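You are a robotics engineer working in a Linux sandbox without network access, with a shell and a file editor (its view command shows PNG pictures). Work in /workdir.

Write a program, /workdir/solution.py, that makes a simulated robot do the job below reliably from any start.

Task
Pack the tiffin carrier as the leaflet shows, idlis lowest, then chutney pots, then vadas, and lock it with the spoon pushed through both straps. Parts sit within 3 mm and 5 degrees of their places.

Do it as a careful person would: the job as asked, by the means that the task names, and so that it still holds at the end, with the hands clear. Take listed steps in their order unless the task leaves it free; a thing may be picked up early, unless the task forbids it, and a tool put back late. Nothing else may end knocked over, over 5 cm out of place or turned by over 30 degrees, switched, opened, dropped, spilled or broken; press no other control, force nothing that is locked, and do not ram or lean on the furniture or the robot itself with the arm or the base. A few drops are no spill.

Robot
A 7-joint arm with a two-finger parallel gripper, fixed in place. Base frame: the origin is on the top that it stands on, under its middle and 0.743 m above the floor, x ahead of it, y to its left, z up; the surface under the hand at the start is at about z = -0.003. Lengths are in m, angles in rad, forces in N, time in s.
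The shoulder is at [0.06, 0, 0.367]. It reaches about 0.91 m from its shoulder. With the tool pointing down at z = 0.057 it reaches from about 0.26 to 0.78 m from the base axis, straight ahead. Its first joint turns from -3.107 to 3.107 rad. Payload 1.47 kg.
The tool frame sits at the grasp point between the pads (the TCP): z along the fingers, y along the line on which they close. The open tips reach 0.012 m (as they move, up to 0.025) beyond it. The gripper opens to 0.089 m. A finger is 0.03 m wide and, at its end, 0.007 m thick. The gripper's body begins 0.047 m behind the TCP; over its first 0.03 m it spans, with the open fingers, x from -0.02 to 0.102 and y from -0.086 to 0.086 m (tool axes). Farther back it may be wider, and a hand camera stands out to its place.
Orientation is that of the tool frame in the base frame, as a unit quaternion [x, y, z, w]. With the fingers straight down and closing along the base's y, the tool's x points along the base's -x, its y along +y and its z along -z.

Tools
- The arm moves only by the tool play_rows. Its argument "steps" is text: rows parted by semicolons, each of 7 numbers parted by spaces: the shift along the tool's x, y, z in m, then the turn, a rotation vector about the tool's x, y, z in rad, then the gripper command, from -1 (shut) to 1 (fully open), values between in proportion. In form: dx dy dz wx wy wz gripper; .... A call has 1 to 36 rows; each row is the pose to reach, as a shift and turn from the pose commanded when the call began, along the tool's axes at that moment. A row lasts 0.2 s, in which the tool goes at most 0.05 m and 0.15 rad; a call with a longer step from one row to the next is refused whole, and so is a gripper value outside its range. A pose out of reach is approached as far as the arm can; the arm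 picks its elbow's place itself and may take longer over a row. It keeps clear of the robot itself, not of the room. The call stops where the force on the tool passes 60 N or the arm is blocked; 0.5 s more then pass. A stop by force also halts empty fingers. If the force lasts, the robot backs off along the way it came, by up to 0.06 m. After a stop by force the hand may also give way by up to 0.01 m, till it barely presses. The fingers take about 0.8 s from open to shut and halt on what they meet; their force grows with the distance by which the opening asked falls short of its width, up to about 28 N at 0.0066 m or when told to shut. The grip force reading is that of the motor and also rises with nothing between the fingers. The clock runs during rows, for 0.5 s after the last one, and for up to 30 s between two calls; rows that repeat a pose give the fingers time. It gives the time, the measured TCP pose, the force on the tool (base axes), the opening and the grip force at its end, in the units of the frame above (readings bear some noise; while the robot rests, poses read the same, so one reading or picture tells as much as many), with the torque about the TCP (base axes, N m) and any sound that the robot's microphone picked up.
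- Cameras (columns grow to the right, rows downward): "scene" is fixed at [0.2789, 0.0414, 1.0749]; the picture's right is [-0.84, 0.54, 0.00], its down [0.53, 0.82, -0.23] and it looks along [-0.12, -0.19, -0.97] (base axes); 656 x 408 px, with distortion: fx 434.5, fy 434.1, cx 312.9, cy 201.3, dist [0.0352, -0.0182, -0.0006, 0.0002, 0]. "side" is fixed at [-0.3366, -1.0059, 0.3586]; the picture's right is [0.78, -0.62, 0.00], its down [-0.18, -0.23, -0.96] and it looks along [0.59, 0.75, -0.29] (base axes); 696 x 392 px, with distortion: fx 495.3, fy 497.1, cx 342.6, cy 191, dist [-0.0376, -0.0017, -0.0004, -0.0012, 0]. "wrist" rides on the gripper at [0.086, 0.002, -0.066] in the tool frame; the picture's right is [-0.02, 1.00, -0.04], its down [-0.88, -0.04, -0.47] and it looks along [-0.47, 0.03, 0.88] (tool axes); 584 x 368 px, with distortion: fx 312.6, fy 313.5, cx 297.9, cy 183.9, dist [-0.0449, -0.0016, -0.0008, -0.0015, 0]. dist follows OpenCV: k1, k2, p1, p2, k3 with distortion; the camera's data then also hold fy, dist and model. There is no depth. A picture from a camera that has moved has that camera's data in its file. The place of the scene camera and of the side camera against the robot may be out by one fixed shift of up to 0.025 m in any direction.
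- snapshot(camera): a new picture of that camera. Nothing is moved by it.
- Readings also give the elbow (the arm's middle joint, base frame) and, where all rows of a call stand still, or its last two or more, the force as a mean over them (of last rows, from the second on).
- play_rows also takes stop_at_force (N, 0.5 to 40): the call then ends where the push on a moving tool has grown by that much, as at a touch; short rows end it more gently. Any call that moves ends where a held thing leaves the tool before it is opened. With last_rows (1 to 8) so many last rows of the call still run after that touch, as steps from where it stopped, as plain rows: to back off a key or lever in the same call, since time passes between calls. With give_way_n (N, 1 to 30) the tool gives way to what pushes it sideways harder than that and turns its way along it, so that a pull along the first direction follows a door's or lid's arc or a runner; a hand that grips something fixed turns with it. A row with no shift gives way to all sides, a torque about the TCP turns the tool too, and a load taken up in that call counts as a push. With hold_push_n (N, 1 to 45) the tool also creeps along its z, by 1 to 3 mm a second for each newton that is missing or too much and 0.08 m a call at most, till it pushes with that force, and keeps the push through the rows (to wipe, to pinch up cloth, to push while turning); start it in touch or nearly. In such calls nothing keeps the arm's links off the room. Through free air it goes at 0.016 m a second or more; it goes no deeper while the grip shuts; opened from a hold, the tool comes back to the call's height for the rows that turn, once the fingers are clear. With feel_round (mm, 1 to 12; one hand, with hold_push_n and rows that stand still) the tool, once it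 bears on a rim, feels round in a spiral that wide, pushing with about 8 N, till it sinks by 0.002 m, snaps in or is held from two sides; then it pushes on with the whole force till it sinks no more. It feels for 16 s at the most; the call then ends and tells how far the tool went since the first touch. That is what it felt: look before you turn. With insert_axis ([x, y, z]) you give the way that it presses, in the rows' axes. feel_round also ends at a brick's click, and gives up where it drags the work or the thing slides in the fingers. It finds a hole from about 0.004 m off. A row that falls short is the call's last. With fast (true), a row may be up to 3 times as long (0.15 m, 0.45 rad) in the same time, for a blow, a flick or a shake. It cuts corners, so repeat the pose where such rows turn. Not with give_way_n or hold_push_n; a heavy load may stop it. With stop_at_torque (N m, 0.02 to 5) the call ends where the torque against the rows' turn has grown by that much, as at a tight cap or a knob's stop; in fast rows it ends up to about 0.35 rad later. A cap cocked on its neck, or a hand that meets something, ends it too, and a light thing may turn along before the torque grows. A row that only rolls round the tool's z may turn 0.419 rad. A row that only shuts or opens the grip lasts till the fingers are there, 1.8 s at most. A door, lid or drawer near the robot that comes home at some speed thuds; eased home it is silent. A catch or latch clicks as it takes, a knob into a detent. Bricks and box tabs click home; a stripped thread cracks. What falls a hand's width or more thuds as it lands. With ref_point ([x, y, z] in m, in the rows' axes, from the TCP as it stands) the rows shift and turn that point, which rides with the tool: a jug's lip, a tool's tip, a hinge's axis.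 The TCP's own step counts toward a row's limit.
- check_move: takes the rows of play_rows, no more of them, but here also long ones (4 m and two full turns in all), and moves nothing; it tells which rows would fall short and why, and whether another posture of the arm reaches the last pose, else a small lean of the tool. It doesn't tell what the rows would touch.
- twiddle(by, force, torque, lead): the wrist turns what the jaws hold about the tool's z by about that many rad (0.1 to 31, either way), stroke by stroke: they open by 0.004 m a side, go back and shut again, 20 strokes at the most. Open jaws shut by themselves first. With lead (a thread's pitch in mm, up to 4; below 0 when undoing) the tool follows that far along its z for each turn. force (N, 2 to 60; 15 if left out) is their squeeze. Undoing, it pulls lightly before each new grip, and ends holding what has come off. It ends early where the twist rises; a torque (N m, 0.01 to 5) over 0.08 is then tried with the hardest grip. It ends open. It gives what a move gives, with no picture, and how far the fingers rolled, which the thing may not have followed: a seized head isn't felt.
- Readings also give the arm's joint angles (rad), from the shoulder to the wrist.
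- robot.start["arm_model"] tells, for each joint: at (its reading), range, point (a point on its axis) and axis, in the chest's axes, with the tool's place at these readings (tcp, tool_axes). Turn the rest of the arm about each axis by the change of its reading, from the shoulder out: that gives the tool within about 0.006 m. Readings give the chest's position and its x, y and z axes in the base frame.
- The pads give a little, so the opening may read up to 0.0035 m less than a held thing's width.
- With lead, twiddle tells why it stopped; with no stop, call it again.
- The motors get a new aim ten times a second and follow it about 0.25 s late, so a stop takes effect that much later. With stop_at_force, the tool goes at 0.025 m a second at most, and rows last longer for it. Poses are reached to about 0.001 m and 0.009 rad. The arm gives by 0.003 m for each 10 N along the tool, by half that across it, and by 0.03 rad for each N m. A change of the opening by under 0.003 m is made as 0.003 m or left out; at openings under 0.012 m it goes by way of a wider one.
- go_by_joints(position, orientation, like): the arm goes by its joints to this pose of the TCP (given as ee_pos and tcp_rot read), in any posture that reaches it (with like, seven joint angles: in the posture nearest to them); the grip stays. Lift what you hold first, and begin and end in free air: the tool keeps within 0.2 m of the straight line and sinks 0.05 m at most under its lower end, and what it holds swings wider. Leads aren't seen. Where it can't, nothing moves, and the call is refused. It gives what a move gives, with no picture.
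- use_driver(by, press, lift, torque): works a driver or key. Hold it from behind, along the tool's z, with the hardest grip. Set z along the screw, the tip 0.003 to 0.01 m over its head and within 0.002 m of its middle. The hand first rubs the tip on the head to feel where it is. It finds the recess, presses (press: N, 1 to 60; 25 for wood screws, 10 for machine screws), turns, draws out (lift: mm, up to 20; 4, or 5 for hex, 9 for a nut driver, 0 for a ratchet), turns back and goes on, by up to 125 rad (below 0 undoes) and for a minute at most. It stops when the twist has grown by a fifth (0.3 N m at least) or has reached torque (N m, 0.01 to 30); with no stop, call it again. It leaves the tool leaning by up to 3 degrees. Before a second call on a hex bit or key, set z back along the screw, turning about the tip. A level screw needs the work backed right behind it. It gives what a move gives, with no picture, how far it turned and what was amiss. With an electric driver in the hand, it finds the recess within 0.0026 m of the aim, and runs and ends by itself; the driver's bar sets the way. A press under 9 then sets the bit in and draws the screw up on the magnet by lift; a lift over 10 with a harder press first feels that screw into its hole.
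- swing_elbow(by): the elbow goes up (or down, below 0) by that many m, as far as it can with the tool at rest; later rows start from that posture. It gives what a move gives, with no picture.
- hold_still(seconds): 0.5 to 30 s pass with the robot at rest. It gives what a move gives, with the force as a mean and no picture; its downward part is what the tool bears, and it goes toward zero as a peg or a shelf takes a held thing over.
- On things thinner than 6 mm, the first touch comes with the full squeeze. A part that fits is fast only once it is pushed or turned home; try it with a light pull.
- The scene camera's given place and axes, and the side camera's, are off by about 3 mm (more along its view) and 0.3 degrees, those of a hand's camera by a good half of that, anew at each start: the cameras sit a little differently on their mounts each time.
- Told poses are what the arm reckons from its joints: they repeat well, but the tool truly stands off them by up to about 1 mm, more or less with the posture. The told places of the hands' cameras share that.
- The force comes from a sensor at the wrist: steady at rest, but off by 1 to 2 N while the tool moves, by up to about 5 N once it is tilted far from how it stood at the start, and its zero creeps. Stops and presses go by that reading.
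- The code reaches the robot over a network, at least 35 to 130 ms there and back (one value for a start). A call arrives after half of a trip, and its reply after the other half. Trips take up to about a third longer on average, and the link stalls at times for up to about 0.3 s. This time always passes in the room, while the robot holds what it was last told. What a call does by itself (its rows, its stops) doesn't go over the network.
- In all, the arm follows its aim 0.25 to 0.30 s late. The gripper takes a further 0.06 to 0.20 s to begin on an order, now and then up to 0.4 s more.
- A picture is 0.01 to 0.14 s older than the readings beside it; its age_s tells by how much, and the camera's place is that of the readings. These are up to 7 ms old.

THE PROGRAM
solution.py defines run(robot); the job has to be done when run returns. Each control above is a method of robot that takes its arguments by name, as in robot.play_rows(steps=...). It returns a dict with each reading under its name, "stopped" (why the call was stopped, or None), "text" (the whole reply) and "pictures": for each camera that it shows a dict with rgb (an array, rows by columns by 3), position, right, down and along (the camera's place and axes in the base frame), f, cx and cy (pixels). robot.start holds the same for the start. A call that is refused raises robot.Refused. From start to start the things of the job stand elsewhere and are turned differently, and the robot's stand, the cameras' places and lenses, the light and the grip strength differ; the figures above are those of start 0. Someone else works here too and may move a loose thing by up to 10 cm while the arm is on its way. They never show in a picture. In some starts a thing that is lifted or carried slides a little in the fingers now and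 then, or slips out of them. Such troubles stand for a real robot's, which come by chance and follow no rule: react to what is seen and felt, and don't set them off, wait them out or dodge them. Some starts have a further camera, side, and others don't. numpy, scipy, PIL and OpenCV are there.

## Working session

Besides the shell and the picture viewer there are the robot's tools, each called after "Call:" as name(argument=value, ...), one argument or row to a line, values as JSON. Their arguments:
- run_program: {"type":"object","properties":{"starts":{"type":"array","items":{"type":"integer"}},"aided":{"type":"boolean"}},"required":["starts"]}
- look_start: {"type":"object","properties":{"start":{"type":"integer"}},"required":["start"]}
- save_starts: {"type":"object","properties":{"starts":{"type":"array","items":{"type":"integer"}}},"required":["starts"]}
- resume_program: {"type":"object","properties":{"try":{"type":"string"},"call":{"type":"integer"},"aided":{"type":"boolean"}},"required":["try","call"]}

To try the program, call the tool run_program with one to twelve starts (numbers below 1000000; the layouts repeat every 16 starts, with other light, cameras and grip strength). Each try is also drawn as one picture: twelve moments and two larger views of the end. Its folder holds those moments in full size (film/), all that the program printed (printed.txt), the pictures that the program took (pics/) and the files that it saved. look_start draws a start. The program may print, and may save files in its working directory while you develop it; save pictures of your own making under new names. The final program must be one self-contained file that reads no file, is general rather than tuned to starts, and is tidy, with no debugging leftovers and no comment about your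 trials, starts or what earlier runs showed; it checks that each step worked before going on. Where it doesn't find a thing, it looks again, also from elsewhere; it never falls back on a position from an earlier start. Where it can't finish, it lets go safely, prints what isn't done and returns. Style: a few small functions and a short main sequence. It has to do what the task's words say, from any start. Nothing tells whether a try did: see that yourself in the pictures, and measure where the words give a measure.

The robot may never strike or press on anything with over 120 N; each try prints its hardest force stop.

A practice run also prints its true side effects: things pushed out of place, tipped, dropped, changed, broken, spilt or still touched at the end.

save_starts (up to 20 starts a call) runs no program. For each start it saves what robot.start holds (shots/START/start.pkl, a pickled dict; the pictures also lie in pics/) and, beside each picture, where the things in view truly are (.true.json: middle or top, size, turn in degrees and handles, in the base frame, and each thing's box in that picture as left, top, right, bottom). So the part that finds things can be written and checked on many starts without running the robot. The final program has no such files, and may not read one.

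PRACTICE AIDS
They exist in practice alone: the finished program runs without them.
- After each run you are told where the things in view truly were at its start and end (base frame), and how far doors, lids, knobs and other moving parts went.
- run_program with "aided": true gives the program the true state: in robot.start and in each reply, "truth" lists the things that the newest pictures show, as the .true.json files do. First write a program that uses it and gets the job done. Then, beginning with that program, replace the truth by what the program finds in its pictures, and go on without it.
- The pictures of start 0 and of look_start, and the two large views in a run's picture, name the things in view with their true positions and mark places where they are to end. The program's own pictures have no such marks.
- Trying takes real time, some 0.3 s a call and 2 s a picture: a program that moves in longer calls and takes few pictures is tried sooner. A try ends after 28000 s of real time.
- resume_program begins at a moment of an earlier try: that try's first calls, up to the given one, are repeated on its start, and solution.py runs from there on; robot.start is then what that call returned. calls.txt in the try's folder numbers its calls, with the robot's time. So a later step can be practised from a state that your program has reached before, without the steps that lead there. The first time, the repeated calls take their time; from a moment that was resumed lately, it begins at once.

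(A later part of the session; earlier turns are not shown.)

```bash
cd /workdir && ./lg 046_start30 1363 1520 | cut -c1-150; cat runs/046_start30/printed.txt | tail -15; ls runs/046_start30 | tr '\n' ' ' | cut -c1-600
```

```text
 #1363 snap s129
track frame[499.2 212.9 -7.5] y-115.6 s0.29 by [-0. -0.2 -0.] ERR [0.2 -0.1 0.5] dyaw0.4 was0.28 +15
LOST frame[499.2 212.9 -7.5] y-115.6 s0.15 by [-0. 0. -0.] ERR [0.2 -0.1 0.5] dyaw0.4 was0.17 +0
LOST tin[501. 212.4 72.8] y-9.9 s0.18 by [2.2 -0.7 0.] ERR [1. -0.6 -0.2] was0.17 +0
track handle[499.2 213.6 137.8] y-115.9 s0.55 by [-0.1 -0.3 0.] ERR [0.2 -0.4 -0.2] dyaw0.1 was0.51 +0
RESULT handle seen [-0. 0.7 0.] 0.7 TRUE [0. 1. 0.9] 1.4
STATE 1363
PLAN spoon[257.4 64.9 -3.5] y67.6 s0.49 c20.9 [0.0016 0. 0.0092 -15. 0.0325] [180. 0.014 180. 0.]
SAVING 20.9 0.2
 #1364 play 1 [439.8 215. 264.5] y178.6 l18.1 F [0.92, 0.39, -0.5] g46.8/0.0 
 #1365 play 3 [439.8 214.8 329.6] y178.6 l18.1 F [0.9, 0.4, -0.7] g46.8/0.1 
 #1366 go_b [324.4 92.5 330.8] y-112.3 l-14.9 F [1.0, 0.8, -1.0] g46.8/0.0 
 #1368 play 5 [259.3 69.3 249.9] y-112.4 l-14.9 F [1.0, 0.6, -1.0] g46.8/0.1 
 #1369 play 5 [258.1 68.8 129.5] y-112.5 l-15.1 F [1.0, 0.9, -0.5] g46.8/0.1 
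 #1370 hold [258.4 69.2 129.8] y-112.3 l-14.9 F [1.01, 0.78, -0.86] g46.8/0.0 
 #1371 snap s130
track spoon[256.8 64.4 -3.5] y67.9 s0.42 by [-0.6 -0.5 0.] no truth was0.38 +0
 #1372 play 1 [259.6 69.2 129.7] y-112.3 l-14.9 F [1.1, 0.7, -0.8] g46.8/0.0 
 #1373 play 15 @3 [258.2 68.2 59.8] y-112.4 l-15.0 F [1.0, 0.9, -0.9] g46.8/0.0 
 #1374 hold [258.2 68.2 59.9] y-112.3 l-14.9 F [0.89, 0.78, -0.76] g46.8/0.0 
 #1375 snap s131
track spoon[257. 64.8 -3.5] y67.9 s0.34 by [0.2 0.4 0.] no truth was0.37 +0
 #1376 play 1 [258.3 69.1 59.8] y-112.3 l-14.9 F [0.8, 0.9, -0.8] g46.8/0.0 
 #1377 play 11 @3 [259.5 69.2 30.4] y-112.3 l-14.9 F [1.1, 0.6, -0.1] g46.8/0.1 TOUCH11
 #1378 play 1 [258.8 69.9 31.4] y-112.2 l-14.8 F [0.16, 1.02, 4.52] g32.0/27.7 
 #1379 hold [258.8 69.9 31.4] y-112.2 l-14.8 F [0.1, 0.79, 5.97] g32.0/27.9 
 #1380 snap s132
track spoon[257.4 65. -3.5] y71.2 s0.24 by [0.6 0.1 -0.] no truth was0.07 +0
 #1381 play 7 [258.8 69.8 90.6] y-112.3 l-15.0 F [1.1, 0.7, -1.2] g31.6/27.8 
 #1382 play 7 [258.9 69.4 248.7] y-112.2 l-15.0 F [1.2, 0.6, -1.2] g31.6/28.4 
 #1383 play 8 [418.2 125. 330.2] y-112.2 l-15.0 F [1.1, 0.9, -1.0] g31.6/28.2 
 #1384 go_b [454.8 119.5 329.5] y64.2 l-15.0 F [0.8, 0.5, -0.7] g31.6/27.9 
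 #1386 play 4 [454.5 119.6 242.5] y64.4 l-15.1 F [1.0, 0.7, -0.5] g31.6/28.0 
 #1387 hold [454.3 119.6 242.7] y64.4 l-15.1 F [0.99, 0.74, -0.68] g31.6/27.5 
 #1388 snap s133
track spoon[456. 125.7 208.6] y-112.8 t0.4 s0.40 by [0. 1.1 0.8] no truth was0.28 +0
shows 0.25 ERR [0.2 -0.1 0.5] dyaw0.4
 #1389 play 7 @2 [394.3 -5.8 240.7] y60.9 l-14.5 F [1.1, 0.3, -0.7] g31.6/27.8 
 #1390 play 10 @2 [394. -6.7 195.5] y60.9 l-14.5 F [1.0, 0.5, -0.9] g31.6/28.3 
 #1391 hold [394.2 -6.7 195.8] y60.9 l-14.5 F [0.98, 0.56, -0.83] g31.6/27.7 
 #1392 play 1 [393.9 -6.7 194.5] y60.9 l-14.5 F [1.0, 0.5, -0.7] g31.6/28.1 
 feel 194.4 0.13
 #1393 hold [393.9 -6.8 194.5] y60.9 l-14.5 F [0.93, 0.64, -0.74] g31.6/28.2 
 #1394 play 1 [393.9 -6.8 194.5] y60.9 l-14.5 F [1.0, 0.6, -0.9] g31.6/27.5 
 feel 194.4 -0.07
 #1395 hold [393.9 -6.8 194.5] y60.9 l-14.5 F [0.94, 0.65, -0.74] g31.6/28.1 
 #1396 play 1 [393.9 -6.6 193.2] y60.9 l-14.5 F [0.8, 0.6, -0.7] g31.6/27.8 
 feel 193.1 0.13
 #1397 hold [393.9 -6.7 193.3] y60.9 l-14.5 F [0.79, 0.49, -0.75] g31.6/28.1 
 #1398 play 1 [393.9 -6.6 192.] y60.9 l-14.5 F [0.9, 0.5, -0.8] g31.6/28.1 
 feel 191.9 0.03
 #1399 hold [393.9 -6.7 192.] y60.9 l-14.5 F [0.82, 0.54, -0.82] g31.6/27.8 
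 #1400 play 1 [393.9 -6.7 192.] y60.9 l-14.5 F [1.0, 0.6, -0.9] g31.6/27.8 
 feel 191.9 -0.07
 #1401 hold [393.9 -6.7 192.] y60.9 l-14.5 F [0.86, 0.55, -0.78] g31.6/28.1 
 #1402 play 1 [394. -6.6 190.8] y60.9 l-14.5 F [0.8, 0.3, -0.8] g31.6/27.7 
 feel 190.7 0.03
 #1403 hold [394. -6.6 190.9] y60.9 l-14.5 F [0.78, 0.52, -0.76] g31.6/27.9 
 #1404 play 1 [394. -6.6 190.9] y60.9 l-14.5 F [0.7, 0.5, -0.8] g31.6/28.0 
 feel 190.8 0.03
 #1405 hold [394. -6.6 190.9] y60.9 l-14.5 F [0.82, 0.54, -0.79] g31.6/27.0 
 #1406 play 1 [393.9 -6.7 189.7] y60.9 l-14.5 F [0.8, 0.6, -0.7] g31.6/27.2 
 feel 189.6 0.13
 #1407 hold [394. -6.7 189.8] y60.9 l-14.5 F [0.84, 0.57, -0.7] g31.6/28.0 
 #1408 play 1 [393.8 -6.6 188.6] y60.9 l-14.5 F [1.0, 0.4, -0.7] g31.6/27.7 
 feel 188.5 0.13
 #1409 hold [393.9 -6.5 188.8] y60.9 l-14.5 F [0.87, 0.5, -0.64] g31.6/28.0 
 #1410 play 1 [393.8 -6.5 188.8] y60.9 l-14.5 F [0.8, 0.5, -0.6] g31.6/27.8 
 feel 188.7 0.23
 #1411 hold [393.8 -6.5 188.8] y60.9 l-14.5 F [0.91, 0.52, -0.64] g31.6/27.6 
 #1412 play 1 [393.8 -6.7 187.3] y60.9 l-14.5 F [1.0, 0.5, -0.7] g31.6/27.8 
 feel 187.2 0.13
 #1413 hold [393.8 -6.6 187.4] y60.9 l-14.5 F [0.94, 0.51, -0.66] g31.6/27.5 
 #1414 play 1 [394. -6.6 186.2] y60.9 l-14.5 F [1.0, 0.5, -0.7] g31.6/28.3 
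 feel 186.1 0.13
 #1415 hold [394. -6.6 186.3] y60.9 l-14.5 F [1.03, 0.47, -0.75] g31.6/27.4 
 #1416 play 1 [394. -6.7 186.3] y60.9 l-14.5 F [1.1, 0.5, -0.6] g31.6/28.1 
 feel 186.2 0.23
 #1417 hold [394. -6.7 186.2] y60.9 l-14.5 F [1.04, 0.51, -0.75] g31.6/27.7 
 #1418 play 1 [393.9 -6.5 185.1] y60.9 l-14.5 F [1.0, 0.5, -0.9] g31.6/27.8 
 feel 185.0 -0.07
 #1419 hold [393.9 -6.5 185.1] y60.9 l-14.5 F [0.98, 0.51, -0.69] g31.6/28.0 
 #1420 play 1 [393.9 -6.5 185.1] y60.9 l-14.5 F [1.0, 0.7, -0.6] g31.6/27.4 
 feel 185.0 0.23
 #1421 hold [393.9 -6.5 185.1] y60.9 l-14.5 F [0.99, 0.5, -0.71] g31.6/27.8 
 #1422 play 1 [394.2 -6.6 183.7] y60.9 l-14.5 F [0.9, 0.5, -0.8] g31.6/28.1 
 feel 183.6 0.03
 #1423 hold [394.2 -6.6 183.7] y60.9 l-14.5 F [0.95, 0.53, -0.59] g31.6/28.2 
 #1424 play 1 [394.3 -6.8 182.9] y60.8 l-14.6 F [1.0, 0.6, -0.4] g31.6/28.6 
 feel 182.8 0.43
 #1425 hold [394.2 -6.8 182.9] y60.8 l-14.6 F [0.95, 0.59, -0.47] g31.6/27.8 
 #1426 play 1 [394.2 -6.8 182.8] y60.8 l-14.6 F [0.8, 0.5, -0.2] g31.6/27.7 
 feel 182.7 0.63
 #1427 hold [394.2 -6.8 182.8] y60.8 l-14.6 F [0.87, 0.6, -0.54] g31.6/27.9 
 #1428 play 1 [394. -6.5 181.9] y60.8 l-14.6 F [1.2, 0.7, -0.4] g31.6/28.5 
 feel 181.8 0.43
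 #1429 hold [394. -6.5 182.] y60.8 l-14.6 F [1.02, 0.6, -0.52] g31.6/27.7 
 #1430 play 1 [394.2 -6.7 180.6] y60.8 l-14.6 F [0.9, 0.6, -0.4] g31.6/27.9 
 feel 180.5 0.43
 #1431 hold [394.1 -6.7 180.6] y60.9 l-14.5 F [1.13, 0.61, -0.49] g31.6/28.1 
 #1432 play 1 [394.1 -6.7 180.6] y60.9 l-14.5 F [1.2, 0.6, -0.5] g31.6/27.8 
 feel 180.5 0.33
 #1433 hold [394.1 -6.7 180.6] y60.9 l-14.5 F [1.07, 0.58, -0.55] g31.6/28.0 
 #1434 play 1 [394.1 -6.8 179.3] y60.8 l-14.6 F [1.2, 0.3, -0.6] g31.6/27.4 
 feel 179.2 0.23
 #1435 hold [394.1 -6.8 179.3] y60.9 l-14.5 F [1.13, 0.52, -0.62] g31.6/28.0 
 #1436 play 1 [394. -6.8 178.4] y60.8 l-14.6 F [1.1, 0.4, -0.8] g31.6/27.8 
 feel 178.3 0.03
 #1437 hold [394. -6.8 178.3] y60.8 l-14.6 F [1.18, 0.52, -0.65] g31.6/28.0 
 #1438 play 1 [394. -6.8 178.3] y60.9 l-14.5 F [1.1, 0.6, -0.9] g31.6/28.1 
 feel 178.2 -0.07
 #1439 hold [394. -6.8 178.3] y60.9 l-14.5 F [1.12, 0.53, -0.7] g31.6/27.8 
 #1440 play 1 [393.9 -6.8 177.3] y60.8 l-14.6 F [1.0, 0.5, -0.4] g31.6/27.4 
 feel 177.2 0.43
 #1441 hold [393.9 -6.9 177.2] y60.8 l-14.6 F [1.07, 0.56, -0.52] g31.6/27.8 
 #1442 play 1 [394.2 -6.6 176.3] y60.8 l-14.6 F [1.2, 0.5, -0.3] g31.6/27.8 
 feel 176.2 0.53
 #1443 hold [394.1 -6.7 176.3] y60.8 l-14.6 F [1.06, 0.48, -0.46] g31.6/27.5 
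 #1444 play 1 [394.2 -6.7 176.2] y60.8 l-14.6 F [1.0, 0.7, -0.3] g31.6/27.8 
 feel 176.1 0.53
 #1445 hold [394.2 -6.7 176.2] y60.8 l-14.6 F [1.01, 0.48, -0.51] g31.6/28.4 
 #1446 play 1 [394. -6.5 175.1] y60.8 l-14.6 F [1.1, 0.6, -0.5] g31.6/27.8 
 feel 175.0 0.33
 #1447 hold [393.9 -6.5 175.1] y60.8 l-14.6 F [1.12, 0.52, -0.53] g31.6/27.7 
 #1448 play 1 [394.2 -6.8 174.5] y60.8 l-14.6 F [0.8, 0.1, 0.4] g29.6/21.3 
 feel 174.4 1.23
 #1449 hold [394. -6.7 174.] y60.9 l-14.5 F [1.11, 0.49, -0.37] g0.0/22.8 
DROOP -11.1
 #1450 play 4 [394. -6.8 175.] y60.9 l-14.5 F [0.9, 0.5, -0.6] g0.0/22.7 stopped in row 1: the held thing left the tool
 #1451 hold [394. -6.7 175.] y60.9 l-14.5 F [0.92, 0.48, -0.51] g0.0/22.9 
TROUBLE it slipped out of the fingers
 #1452 play 1 [394. -6.7 175.] y60.9 l-14.5 F [0.92, 0.48, -0.52] g12.0/0.1 
 #1453 hold [394.1 -6.7 175.] y60.9 l-14.5 F [0.92, 0.46, -0.51] g12.0/0.0 
 #1454 play 4 [393.4 -6.9 205.3] y60.8 l-14.5 F [0.7, 0.7, -0.7] g12.0/0.0 
 #1455 play 2 [393. -6.9 249.8] y60.8 l-14.5 F [1.0, 0.4, -0.6] g12.0/0.1 
 #1456 play 1 [393.9 -6.9 250.] y60.9 l-14.5 F [0.94, 0.49, -0.56] g88.8/0.2 
 #1457 play 4 [393.8 -7.1 330.1] y60.8 l-14.5 F [0.8, 0.4, -0.5] g88.8/0.1 
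 #1458 go_b [385.2 -61.6 329.9] y79.8 l-0.4 F [0.6, 0.6, -1.1] g88.8/0.1 
 #1460 hold [385.5 -61. 330.2] y79.7 l-0.3 F [0.8, 0.74, -0.82] g88.8/0.1 
 #1461 snap s134
 #1462 go_b [395.8 -1.9 330.1] y179.4 l19.8 F [0.7, 0.4, -0.4] g88.8/0.0 
 #1464 hold [395.7 -1.9 329.8] y179.4 l19.8 F [0.75, 0.34, -0.44] g88.8/0.1 
 #1465 snap s135
 #1466 go_b [385.5 57.1 330.1] y-80.3 l-0.0 F [0.9, 0.5, -0.7] g88.8/0.1 
 #1468 hold [385.4 56.9 330.] y-80.3 l-0.0 F [0.91, 0.64, -0.69] g88.8/0.0 
 #1469 snap s136
find_again [spoon[297.5 -31.2 -5.8] y-133.6 s0.45]
STATE 1469
PLAN spoon[297.5 -31.2 -3.5] y-133.6 s0.40 c0.6 [-0. 0. 0.0076 0. 0.0325] [0. 0.014 0. 0.]
SAVING 0.6 0.4
 #1470 play 1 [385.4 56.9 330.] y-80.3 l-0.0 F [0.94, 0.69, -0.72] g46.4/0.1 
 #1471 go_b [337. -36.4 330.4] y-133.7 l0.0 F [0.9, 0.6, -0.8] g46.4/0.1 
 #1473 play 4 [298.4 -31.6 249.3] y-133.6 l0.0 F [0.8, 0.6, -0.6] g46.4/0.0 
 #1474 play 5 [297.4 -31.2 128.8] y-133.5 l-0.1 F [0.9, 0.7, -0.6] g46.4/0.1 
 #1475 hold [297.4 -31.1 129.] y-133.5 l0.0 F [0.8, 0.71, -0.5] g46.4/0.1 
 #1476 snap s137
track spoon[297.5 -31. -3.5] y-133.7 s0.33 by [-0. 0.2 -0.] no truth was0.33 +0
 #1477 play 1 [297.4 -31.1 129.] y-133.5 l0.0 F [0.6, 0.7, -0.4] g46.4/0.0 
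 #1478 play 15 @3 [297.8 -30.8 58.6] y-133.6 l0.0 F [0.9, 0.8, -0.7] g46.4/0.1 
 #1479 hold [297.2 -30.6 58.9] y-133.5 l0.0 F [0.69, 0.57, -0.82] g46.4/0.1 
 #1480 snap s138
track spoon[299.1 -29.3 -3.5] y-133.8 s0.31 by [1.6 1.8 -0.] no truth was0.23 +0
 #1481 play 1 [299.6 -29.9 59.] y-133.6 l0.0 F [0.6, 0.5, -0.8] g46.4/0.1 
 #1482 play 11 @3 [298.5 -29. 28.9] y-133.6 l0.0 F [0.8, 0.7, -0.8] g46.4/0.0 
 #1483 play 1 [298.3 -28.7 30.8] y-133.5 l0.0 F [-0.22, -0.07, 4.31] g0.0/21.8 
TROUBLE the spoon is not between the fingers
 #1484 play 1 [298.1 -28.8 31.1] y-133.6 l0.0 F [0.48, 0.57, 0.73] g4.0/0.0 
 #1485 hold [298.2 -28.8 31.1] y-133.6 l0.0 F [0.47, 0.49, 0.57] g4.0/0.0 
 #1486 hold [298.2 -28.8 31.1] y-133.6 l0.0 F [0.55, 0.38, 0.54] g4.0/0.0 
 #1487 snap s139
FELL no truth
 #1488 play 4 [298.9 -29. 58.5] y-133.6 l0.0 F [0.6, 0.5, -0.9] g4.0/0.0 
 #1489 play 8 [298.2 -28.7 251.2] y-133.6 l0.1 F [0.9, 0.6, -0.6] g4.0/0.0 
 #1490 play 1 [298.3 -28.7 250.8] y-133.6 l0.0 F [0.62, 0.57, -0.71] g88.8/0.1 
 #1491 play 4 [338.6 -33.5 330.] y-133.5 l-0.1 F [0.7, 0.6, -0.5] g88.8/0.0 
 #1492 go_b [320.4 -101.8 329.8] y72.8 l-0.1 F [0.6, 0.8, -0.6] g88.8/0.0 
 #1494 hold [320.5 -101.8 330.1] y73.0 l-0.1 F [0.55, 0.59, -0.53] g88.8/0.1 
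 #1495 snap s140
 #1496 go_b [337.6 -33.5 329.9] y173.1 l20.1 F [0.1, 0.3, -0.4] g88.8/0.1 
 #1498 hold [338. -33.9 330.3] y173.0 l20.0 F [0.46, 0.18, -0.45] g88.8/0.0 
 #1499 snap s141
 #1500 go_b [337.5 36. 330.] y-86.8 l0.0 F [0.4, 0.4, -0.4] g88.8/0.1 
 #1502 hold [337.3 35.8 329.7] y-87.0 l0.0 F [0.72, 0.49, -0.59] g88.8/0.1 
 #1503 snap s142
find_again [spoon[297.8 -34.7 -6.4] y-132.7 s0.49]
STATE 1503
PLAN spoon[297.8 -34.7 -3.5] y-132.7 s0.31 c0.5 [-0. 0. 0.0076 0. 0.0325] [0. 0.014 0. 0.]
SAVING 0.5 0.4
 #1504 play 1 [337.4 36.3 329.6] y-87.0 l0.0 F [0.79, 0.5, -0.53] g46.4/0.0 
 #1505 go_b [337.2 -40.3 330.4] y-132.7 l0.0 F [0.7, 0.7, -0.7] g46.4/0.0 
 #1507 play 4 [297.6 -34.6 249.6] y-132.7 l0.0 F [0.7, 0.4, -0.6] g46.4/0.0 
 #1508 play 5 [297.5 -35. 129.] y-132.6 l-0.2 F [0.4, 0.6, -0.3] g46.4/0.1 
 #1509 hold [297.7 -34.8 129.3] y-132.6 l-0.1 F [0.6, 0.53, -0.43] g46.4/0.1 
 #1510 snap s143
track spoon[295.8 -35.5 -3.5] y-133.3 s0.31 by [-2. -0.8 -0.] no truth was0.26 +0
 #1511 play 1 [296.6 -35.6 129.2] y-133.1 l-0.1 F [0.7, 0.7, -0.3] g46.4/0.1 
 #1512 play 15 @3 [295.6 -35.1 58.2] y-133.4 l0.0 F [0.6, 0.5, -0.5] g46.4/0.0 
 #1513 hold [295.4 -35.2 58.3] y-133.4 l0.0 F [0.61, 0.44, -0.52] g46.4/0.0 
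 #1514 snap s144
track spoon[296.1 -35.3 -3.5] y-133.4 s0.19 by [0.3 0.2 -0.] no truth was0.15 +0
 #1515 play 1 [296.4 -35.4 58.1] y-133.4 l0.0 F [0.7, 0.5, -0.4] g46.4/0.1 
 #1516 play 10 @3 [296.4 -36. 29.6] y-133.4 l0.0 F [0.7, 0.3, -0.6] g46.4/0.0 
 #1517 play 1 [295.9 -36. 30.7] y-133.4 l0.0 F [0.0, 0.0, 2.97] g0.0/21.9 
TROUBLE the spoon is not between the fingers
 #1518 play 1 [296. -36. 31.1] y-133.4 l0.0 F [0.59, 0.31, 0.16] g3.6/0.1 
 #1519 hold [296. -36. 31.1] y-133.4 l0.0 F [0.74, 0.36, -0.36] g3.6/0.1 
 #1520 hold [296. -36. 31.1] y-133.4 l0.0 F [0.78, 0.37, -0.34] g3.6/0.2 
Starting over with the idli: the idli slipped out of the fingers
Starting over with the idli: the idli slipped out of the fingers
Starting over with the idli: the idli is not between the fingers
Starting over with the idli: the idli slipped out of the fingers
Starting over with the spoon: it slipped out of the fingers
Starting over with the spoon: the spoon is not between the fingers
Starting over with the spoon: the spoon is not between the fingers
Starting over with the spoon: the spoon is not between the fingers
Starting over with the spoon: the spoon is not between the fingers
Starting over with the spoon: the spoon is not between the fingers
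Starting over with the spoon: the spoon is not between the fingers
Starting over with the spoon: the spoon is not between the fingers
Stopped, as the spoon does not get into place. Not packed: spoon
bench.pkl calls.txt film film.png log.txt pics printed.txt s000.pkl s001.pkl s002.pkl s003.pkl s004.pkl s005.pkl s006.pkl s007.pkl s008.pkl s009.pkl s010.pkl s011.pkl s012.pkl s013.pkl s014.pkl s015.pkl s016.pkl s017.pkl s018.pkl s019.pkl s020.pkl s021.pkl s022.pkl s023.pkl s024.pkl s025.pkl s026.pkl s027.pkl s028.pkl s029.pkl s030.pkl s031.pkl s032.pkl s033.pkl s034.pkl s035.pkl s036.pkl s037.pkl s038.pkl s039.pkl s040.pkl s041.pkl s042.pkl s043.pkl s044.pkl s045.pkl s046.pkl s047.pkl s048.pkl s049.pkl s050.pkl s051.pkl s052.pkl s053.pkl s054.pkl s055.pkl s056.pkl s057.pkl s058.pkl s059.pkl s
```

```bash
cd /workdir && N=2 Z=1.3 python3 t11.py 046_start30:131,132,133,137,138,139 && echo ok
```

```text
ok
```

View /tmp/a.png

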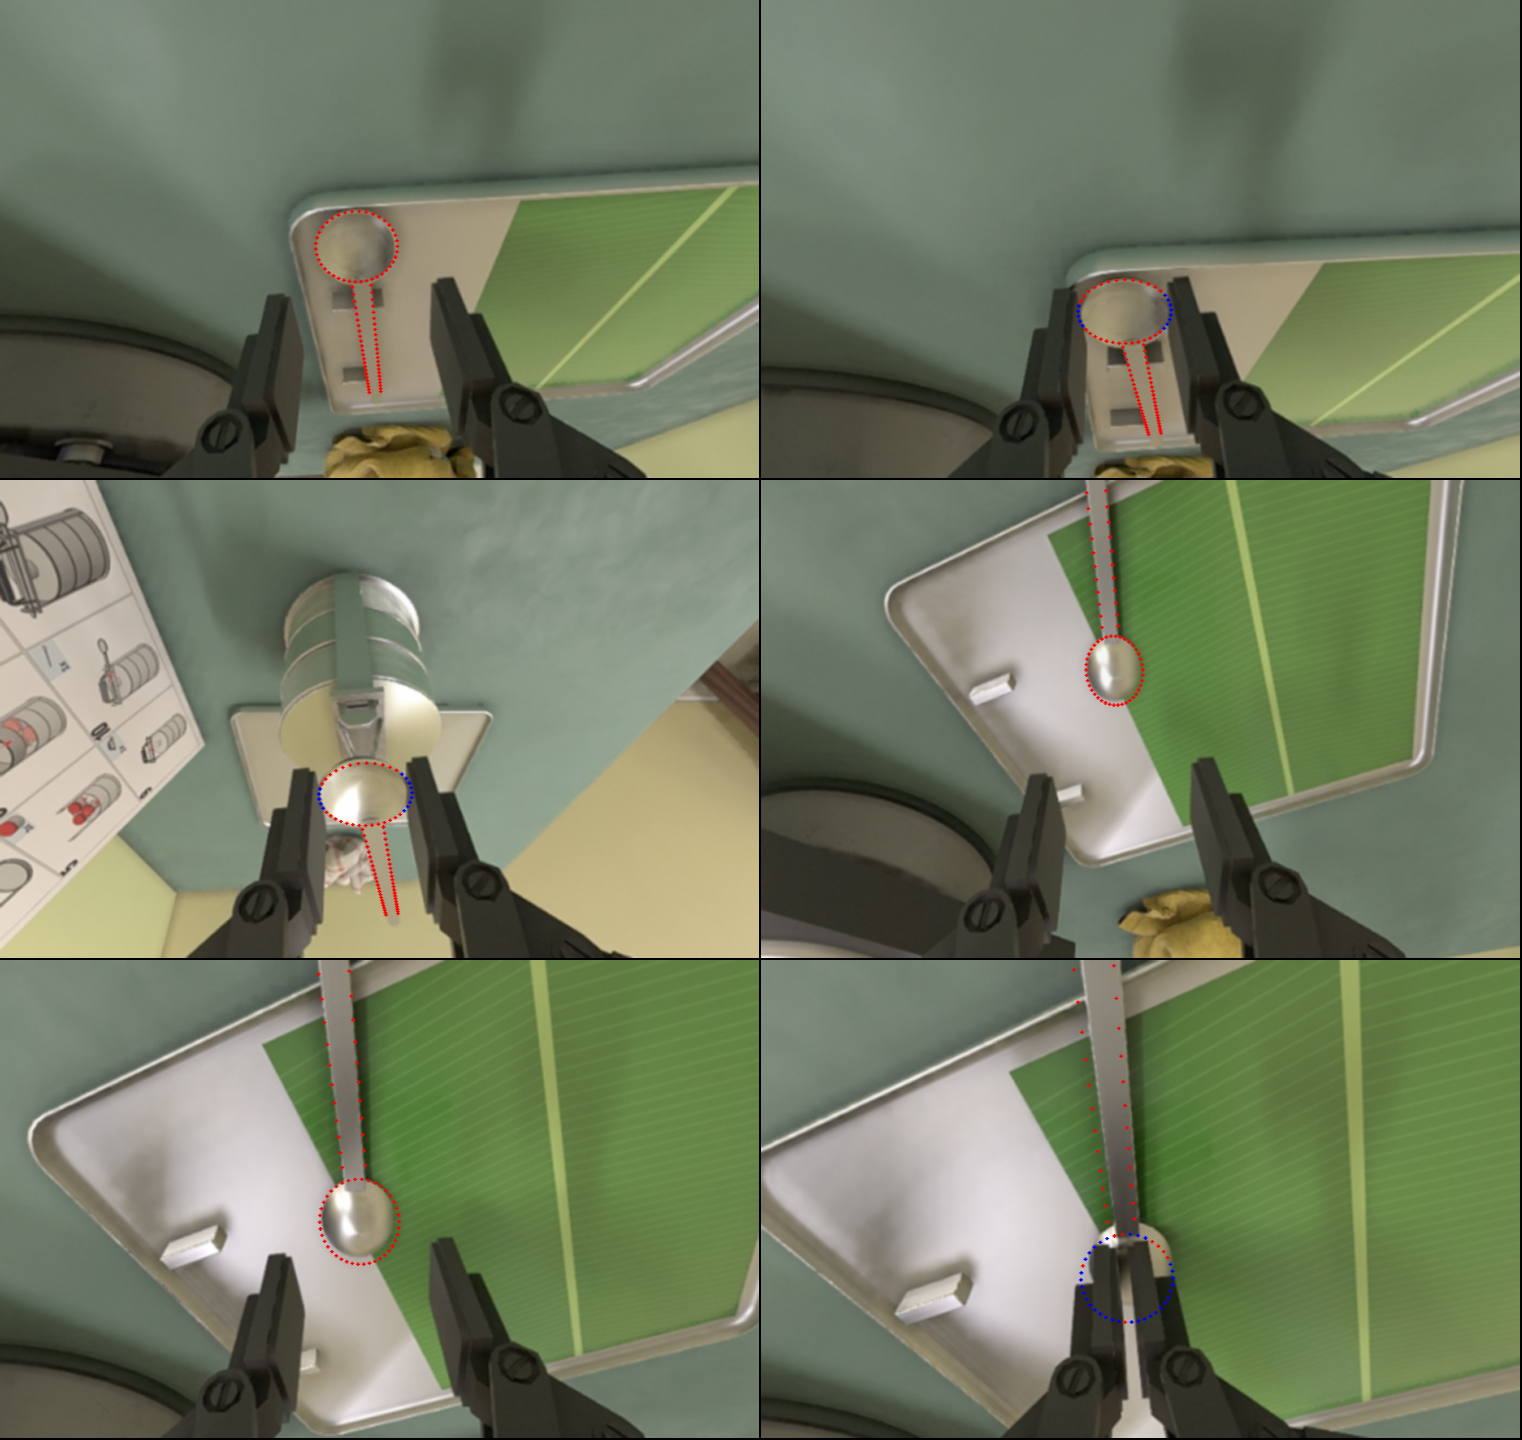

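```bash
cd /workdir && grep -n -E "PLAN spoon|TROUBLE|STATE|find_again" runs/046_start32/log.txt | tail -14; k=$(grep -B1 -m1 "PLAN spoon" runs/046_start32/log.txt | head -1 | cut -d' ' -f2); ./lg 046_start32 $k $((k+110)) | grep -v -E "hold|feel" | cut -c1-140 | head -70
```

```text
1384:find_again [spoon[ 291.4 -618.5    0.5] y-113.4 t0.0 s0.46]
1385:STATE 975
1386:PLAN spoon[ 291.4 -618.5    0.4] y-113.4 t0.0 s0.36 c0.1 [-0.      0.      0.0086  0.      0.0364] [180.      0.014 180.      0.   ]
1395:TROUBLE the spoon is not where it was
1417:find_again []
1430:find_again [spoon[ 342.2 -458.1   -6.7] y-23.6 t0.0 s0.36]
1431:STATE 1013
1432:PLAN spoon[ 342.2 -458.1   -6.7] y-23.6 t0.0 s0.19 c2.4 [-0.0022  0.      0.0108 22.      0.0364] [180.      0.014 180.      0.   ]
1449:TROUBLE the spoon is not between the fingers
1471:find_again []
1484:find_again []
1497:find_again []
1513:    bench.find_again(thing, here, bench.target(kind, place))
1515:  File "solution.py", line 907, in find_again
 #939 snap s093
track frame[207.2 -242.7 -3.6] y-88.3 s0.34 by [-0.1 0.1 -0.] ERR [0.2 0.3 -0.6] dyaw-0.3 was0.34 +15
track frame[207.4 -242.5 -3.6] y-88.3 s0.22 by [0.2 0.1 -0.] ERR [0.4 0.5 -0.6] dyaw-0.3 was0.21 +0
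LOST tin[207.5 -241.9 86.4] y2.0 s0.03 by [-1.2 0.6 0.] ERR [0.5 1.1 -0.6] was0.11 +0
track handle[207.8 -243.3 159.2] y92.2 s0.50 by [0.3 0.2 0.] ERR [-0.2 -0.3 -0.8] dyaw0.2 was0.45 +0
RESULT handle seen [0.3 -0.8 0.] 0.9 TRUE [1. 0. 0.6] 1.2
STATE 939
PLAN spoon[76.6 -386.4 0.4] y63.7 s0.53 c3.7 [-0. 0. 0.0086 0. 0.0364] [180. 0.014 180. 0.]
SAVING 3.7 0.2
 #940 play 1 [150.5 -256.3 268.4] y-166.5 l17.9 F [-1.09, 1.59, 0.1] g50.0/0.1 
 #941 play 3 [152.7 -264.3 329.6] y-166.5 l17.9 F [-1.1, 1.7, -0.1] g50.0/0.1 
 #942 go_b [76.7 -387.1 329.5] y-116.2 l0.1 F [-1.0, 0.9, -0.1] g50.0/0.0 
 #944 play 8 [76.9 -386. 133.4] y-116.5 l0.1 F [-0.6, 1.0, 0.5] g50.0/0.1 
 #946 snap s094
track spoon[75.5 -388.4 0.4] y63.6 s0.59 by [-1.1 -2. 0.] no truth was0.46 +0
 #947 play 1 [75.6 -388.4 133.5] y-116.5 l0.0 F [-0.6, 1.0, -0.1] g50.0/0.0 
 #948 play 15 @3 [74.7 -388.3 63.8] y-116.5 l0.0 F [-0.7, 0.7, 0.3] g50.0/0.0 
 #950 snap s095
track spoon[75.1 -388.8 0.4] y63.7 s0.56 by [-0.4 -0.4 0.] no truth was0.50 +0
 #951 play 1 [75.2 -389.4 64.] y-116.5 l0.0 F [-0.6, 0.9, 0.3] g50.0/0.1 
 #952 play 11 @3 [75.6 -388.7 33.2] y-116.5 l0.1 F [-0.7, 1.0, 0.3] g50.0/0.1 
 #953 play 1 [75.5 -389.1 34.1] y-116.1 l-0.1 F [-1.34, 1.61, 1.99] g35.2/28.1 
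 #955 snap s096
track spoon[74.4 -391.2 0.4] y64.5 s0.36 by [-1.2 -2.2 -0.] no truth was0.17 +0
 #956 play 7 [75.3 -388.2 92.8] y-116.1 l0.1 F [-0.6, 1.0, -0.4] g35.2/27.7 
 #957 play 10 [74.9 -388.1 262.6] y-116.1 l0.1 F [-0.6, 0.9, 0.0] g0.0/23.1 stopped in row 8: the held thing left the tool heard heard: thud
TROUBLE it slipped out of the fingers
 #959 play 1 [74.9 -388.3 262.2] y-116.1 l0.1 F [-0.69, 0.97, 0.2] g12.0/0.1 
 #961 play 3 [74.5 -387.6 292.8] y-116.1 l0.1 F [-0.7, 1.1, 0.2] g12.0/0.1 
 #962 play 2 [74.9 -387.6 323.] y-116.1 l0.1 F [-1.0, 0.8, 0.1] g12.0/0.1 
 #963 play 1 [74.8 -387.6 323.] y-116.1 l0.1 F [-0.83, 0.74, 0.13] g88.4/0.1 
 #964 go_b [14.5 -381.8 329.6] y-7.8 l-0.1 F [-1.0, 0.9, 0.1] g88.4/0.1 
 #967 snap s097
 #968 go_b [74.1 -389.6 329.5] y91.9 l19.9 F [-0.6, 1.2, 0.6] g88.4/0.1 
 #971 snap s098
 #972 go_b [132.8 -377.5 329.9] y-168.0 l0.2 F [-0.7, 0.8, 0.1] g88.4/0.1 
 #975 snap s099
find_again [spoon[291.4 -618.5 0.5] y-113.4 s0.46]
STATE 975
PLAN spoon[291.4 -618.5 0.4] y-113.4 s0.36 c0.1 [-0. 0. 0.0086 0. 0.0364] [180. 0.014 180. 0.]
SAVING 0.1 0.1
 #976 play 1 [132.6 -377.4 329.8] y-168.1 l0.2 F [-0.81, 0.97, -0.08] g50.4/0.0 
 #977 go_b [284.7 -599.9 329.8] y66.6 l-0.1 F [-0.6, 1.0, 0.2] g50.4/0.0 
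 #979 play 8 [291.5 -618.8 132.9] y66.7 l-0.1 F [-1.0, 1.1, -0.2] g50.4/0.1 
 #981 snap s100
LOST spoon[294.1 -621. 0.4] y-113.1 s0.19 by [2.8 -2.5 0.] no truth was0.11 +0
TROUBLE the spoon is not where it was
 #982 play 1 [291.5 -618.8 133.3] y66.7 l-0.1 F [-0.82, 0.94, -0.03] g54.4/0.1 
 #985 snap s101
FELL no truth
 #986 play 4 [291.9 -618.8 163.5] y66.7 l-0.1 F [-0.7, 0.7, -0.1] g54.4/0.1 
 #987 play 4 [291.2 -618.5 249.8] y66.7 l-0.1 F [-0.8, 0.6, -0.4] g54.4/0.0 
 #988 play 1 [291.3 -618.7 249.9] y66.7 l-0.1 F [-0.63, 0.58, -0.1] g88.4/0.1 
 #989 play 4 [284.7 -599.4 329.8] y66.7 l-0.1 F [-0.5, 1.1, 0.0] g88.4/0.2 
 #990 go_b [229.3 -619.9 329.8] y10.4 l-0.0 F [-0.8, 0.9, 0.1] g88.4/0.0 
 #993 snap s102
 #994 go_b [291.3 -618.3 329.7] y110.4 l20.2 F [-0.4, 0.9, 0.4] g88.4/0.1 
 #997 snap s103
 #998 go_b [338.8 -578.7 329.5] y-149.3 l0.1 F [-0.9, 0.7, -0.5] g88.4/0.0 
 #1001 snap s104
find_again []
 #1002 go_b [230.4 -620.1 329.4] y10.3 l0.0 F [-0.5, 0.8, -0.1] g88.4/0.0 
 #1005 snap s105
 #1006 go_b [291.8 -618. 330.1] y110.6 l20.1 F [-0.4, 0.7, -0.1] g88.4/0.0 
 #1009 snap s106
 #1010 go_b [339.7 -579.3 329.6] y-149.4 l-0.0 F [-0.6, 0.6, -0.3] g88.4/0.0 
 #1013 snap s107
find_again [spoon[342.2 -458.1 -6.7] y-23.6 s0.36]
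STATE 1013
PLAN spoon[342.2 -458.1 -6.7] y-23.6 s0.19 c2.4 [-0.0022 0. 0.0108 22. 0.0364] [180. 0.014 180. 0.]
```

```bash
cd /workdir && for r in runs/04[2-6]_start*; do grep -q "PLAN spoon" $r/log.txt 2>/dev/null && echo "$(basename $r) $(grep 'PLAN spoon' $r/log.txt | sed -E 's/.* c[0-9.]+ //; s/ +/ /g' | tail -1) $(grep DROOP $r/log.txt | tr '\n' ' ')"; done
```

```text
046_start22 [-0. 0. 0.0077 0. 0.0329] [0. 0.014 0. 0. ] DROOP -0.9 
046_start23 [-0. 0. 0.0077 0. 0.0329] [180. 0.014 180. 0. ] DROOP 4.0 
046_start27 [-0. 0. 0.0081 0. 0.0342] [0. 0.014 0. 0. ] DROOP -12.4 
046_start30 [-0. 0. 0.0076 0. 0.0325] [0. 0.014 0. 0. ] DROOP -11.1 
046_start32 [-0.0022 0. 0.0108 22. 0.0364] [180. 0.014 180. 0. ] 
046_start33 [-0.0012 0. 0.0088 12. 0.032 ] [0. 0.007 0. 0. ] DROOP -3.4 
046_start34 [-0. 0. 0.0085 0. 0.036 ] [180. 0.014 180. 0. ] DROOP -3.0 DROOP -1.5 
046_start36 [-0. 0. 0.0079 0. 0.0337] [180. 0.014 180. 0. ] DROOP -0.7 
046_start41 [-0.0012 0. 0.0086 12. 0.0315] [180. 0.014 180. 0. ] DROOP 0.3 DROOP 3.9 DROOP 3.2 DROOP 4.2 
046_start47 [-0. 0. 0.0074 0. 0.0317] [0. 0.014 0. 0. ] DROOP -3.0 
```

```bash
cd /workdir && N=3 Z=0.9 python3 t11.py 046_start32:95,96,97,98,99,100 && echo ok; for r in runs/0[3-4]*_start*; do grep -q "PLAN spoon" $r/log.txt 2>/dev/null && echo "$(basename $r) $(grep 'PLAN spoon' $r/log.txt | sed -E 's/.* c[0-9.]+ //; s/ +/ /g' | head -1) $(grep -E 'DROOP' $r/log.txt | tr '\n' ' ') $(grep -c 'with the spoon' $r/printed.txt)"; done
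```

```text
ok
033_start11 [-0. 0. 0.008 0. 0.0342] [180. 0.014 180. 0. ] DROOP -11.7  0
033_start6 [-0. 0. 0.0077 0. 0.0328] [0. 0.014 0. 0. ] DROOP -0.1  0
037_start11 [-0. 0. 0.0081 0. 0.0342] [180. 0.014 180. 0. ] DROOP -7.5  0
037_start13 [-0.0022 0. 0.0101 22. 0.0333] [180. 0.014 180. 0. ] DROOP 0.3 DROOP 2.9 DROOP 3.1 DROOP 2.1 DROOP 0.3 DROOP 0.3  0
037_start14 [-0.0012 0. 0.0089 12. 0.0324] [0. 0.014 0. 0. ] DROOP -3.3  0
037_start3 [-0. 0. 0.0087 0. 0.0368] [180. 0.014 180. 0. ] DROOP -0.6  1
037_start37 [-0.0012 0. 0.0098 12. 0.0363] [180. 0.014 180. 0. ] DROOP 4.6 DROOP 2.3 DROOP 7.9  6
037_start7 [-0. 0. 0.0077 0. 0.0329] [180. 0.014 180. 0. ] DROOP 3.6  0
037_start9 [-0.0012 0. 0.0087 12. 0.0315] [180. 0.014 180. 0. ]  6
041_start13 [-0.0022 0. 0.0101 22. 0.0333] [180. 0.014 180. 0. ] DROOP -0.9  0
041_start16 [-0. 0. 0.0086 0. 0.0364] [180. 0.014 180. 0. ] DROOP 0.1  0
041_start17 [ 0.0016 0. 0.0091 -15. 0.032 ] [180. 0.007 180. 0. ] DROOP -6.1  1
041_start19 [-0.0012 0. 0.0099 12. 0.0368] [180. 0.014 180. 0. ] DROOP 2.2  0
041_start24 [ 0.0016 0. 0.0091 -15. 0.0319] [0. 0.014 0. 0. ] DROOP -0.8  0
041_start25 [ 0.0016 0. 0.009 -15. 0.0315] [0. 0.014 0. 0. ]  3
041_start26 [-0. 0. 0.0077 0. 0.0325] [0. 0.014 0. 0. ] DROOP -9.2 DROOP -0.4  1
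041_start28 [-0. 0. 0.0078 0. 0.033 ] [180. 0.014 180. 0. ] DROOP -2.6 DROOP 1.4  0
041_start31 [-0. 0. 0.0075 0. 0.0317] [0. 0.014 0. 0. ] DROOP -5.0  0
041_start53 [ 0.0016 0. 0.0101 -15. 0.0362] [0. 0.014 0. 0. ] DROOP 4.3  0
046_start22 [-0. 0. 0.0077 0. 0.0329] [0. 0.014 0. 0. ] DROOP -0.9  0
046_start23 [-0. 0. 0.0077 0. 0.0329] [180. 0.014 180. 0. ] DROOP 4.0  0
046_start27 [-0.0012 0. 0.0093 12. 0.0342] [180. 0.014 180. 0. ] DROOP -12.4  1
046_start30 [ 0.0016 0. 0.0092 -15. 0.0325] [180. 0.014 180. 0. ] DROOP -11.1  8
046_start32 [-0. 0. 0.0086 0. 0.0364] [180. 0.014 180. 0. ]  3
046_start33 [-0.0012 0. 0.0088 12. 0.032 ] [0. 0.007 0. 0. ] DROOP -3.4  0
046_start34 [-0. 0. 0.0085 0. 0.036 ] [180. 0.014 180. 0. ] DROOP -3.0 DROOP -1.5  0
046_start36 [-0. 0. 0.0079 0. 0.0337] [180. 0.014 180. 0. ] DROOP -0.7  0
046_start41 [-0.0033 0. 0.0107 33. 0.0315] [180. 0.0035 180. 0. ] DROOP 0.3 DROOP 3.9 DROOP 3.2 DROOP 4.2  0
046_start47 [-0. 0. 0.0074 0. 0.0317] [0. 0.014 0. 0. ] DROOP -3.0  0
```

View /tmp/a.png

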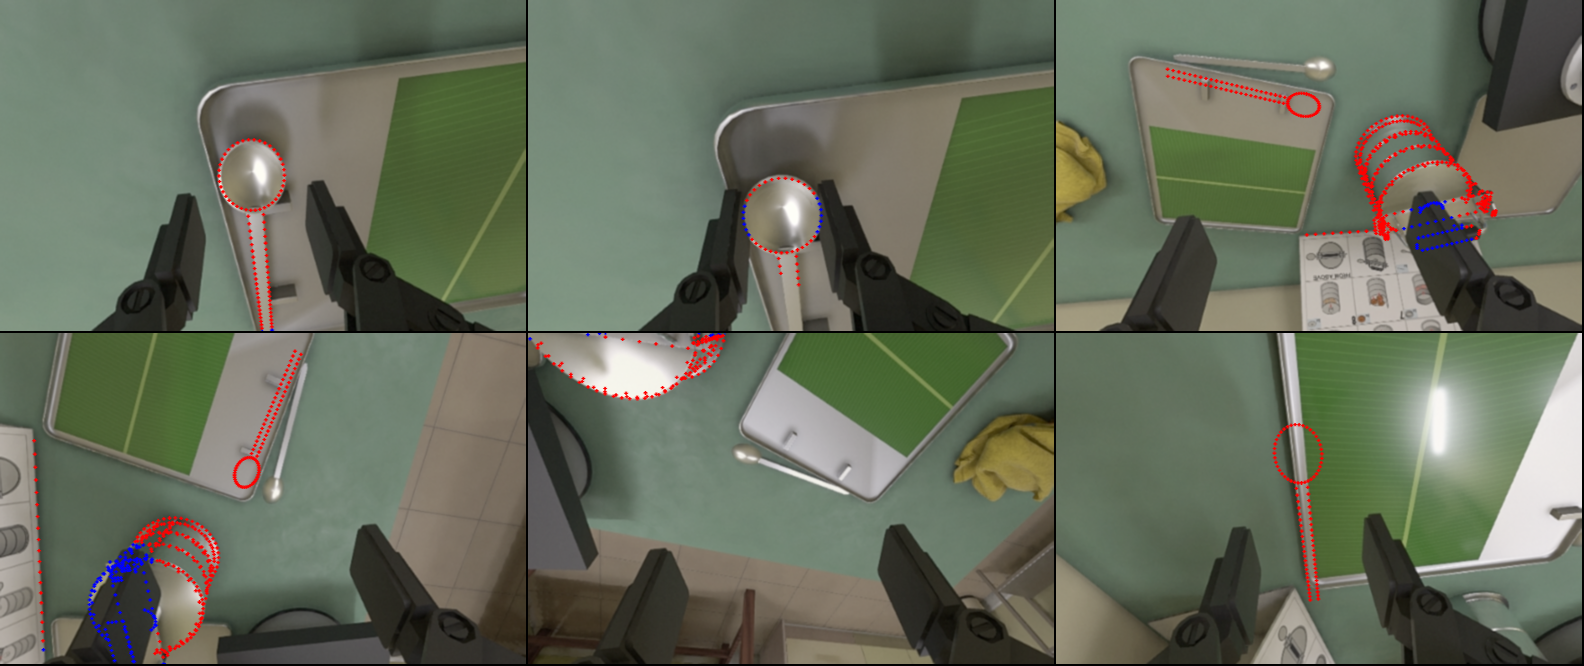

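```bash
cd /workdir && for r in runs/0{33,37,41,46}_start*; do awk -v r=$(basename $r) '/^PLAN/{split($2,a,"[");k=a[1]; n++} /left the tool/{p=$0} /^TROUBLE.*slipped/{split(p,b," "); s=s" "k"@"n":"b[2]; p=""} /^SLID/{s=s" (slid "k")"} END{print r, n, s}' $r/log.txt; done; grep -h "with the spoon" runs/0{33,37,41,46}_start*/printed.txt | sort | uniq -c
```

```text
033_start11 17  (slid tin) (slid tin)
033_start14 15  (slid lid) (slid lid)
033_start37 5  (slid tin)
033_start6 16  (slid tin)
037_start11 16  (slid tin) (slid tin) (slid vada) (slid handle)
037_start13 17  (slid lid) (slid spoon) (slid spoon) (slid spoon) (slid spoon) (slid spoon)
037_start14 16  (slid tin) (slid pot) (slid vada) (slid lid) (slid spoon)
037_start3 17  (slid tin) (slid lid)
037_start37 21  (slid tin) (slid spoon) (slid spoon) (slid spoon) (slid spoon)
037_start7 16  (slid idli)
037_start9 21 
041_start13 16  (slid lid)
041_start16 20  (slid tin) (slid pot) handle@18:play (slid handle)
041_start17 19  (slid tin) (slid spoon)
041_start18  
041_start19 18  (slid idli) (slid pot) vada@14:play (slid lid) (slid handle)
041_start20 6  idli@2: idli@3: idli@4: idli@5: idli@6:
041_start24 16  (slid tin) (slid pot) (slid pot) (slid handle)
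041_start25 18  (slid tin) (slid tin) (slid spoon) (slid spoon)
041_start26 17  (slid tin) (slid tin) (slid tin) (slid handle) (slid spoon) (slid spoon)
041_start28 16  (slid tin) (slid tin) (slid lid) (slid handle) (slid spoon) (slid spoon)
041_start31 16  (slid tin) (slid lid) (slid handle) (slid spoon)
041_start53 17  (slid tin) (slid tin)
046_start22 17 
046_start23 18  (slid tin)
046_start27 17  (slid tin) (slid pot) (slid lid) (slid spoon)
046_start30 27  idli@3: idli@4: idli@6: (slid tin) spoon@20:play
046_start32 18  (slid tin) (slid tin) (slid handle) spoon@16:play
046_start33 18  (slid tin) (slid pot) (slid handle)
046_start34 17  (slid spoon)
046_start36 16  (slid tin)
046_start41 17  (slid tin) (slid tin) (slid spoon)
046_start47 18  (slid tin)
      1 Starting over with the spoon: a pose is out of reach
      2 Starting over with the spoon: it slipped out of the fingers
      2 Starting over with the spoon: something is in the way of the spoon
      1 Starting over with the spoon: the hand does not get up
      8 Starting over with the spoon: the spoon is not between the fingers
      6 Starting over with the spoon: the spoon is not where it was
      5 Starting over with the spoon: the spoon's tip misses the strap
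      5 Starting over with the spoon: the way is out of reach
```

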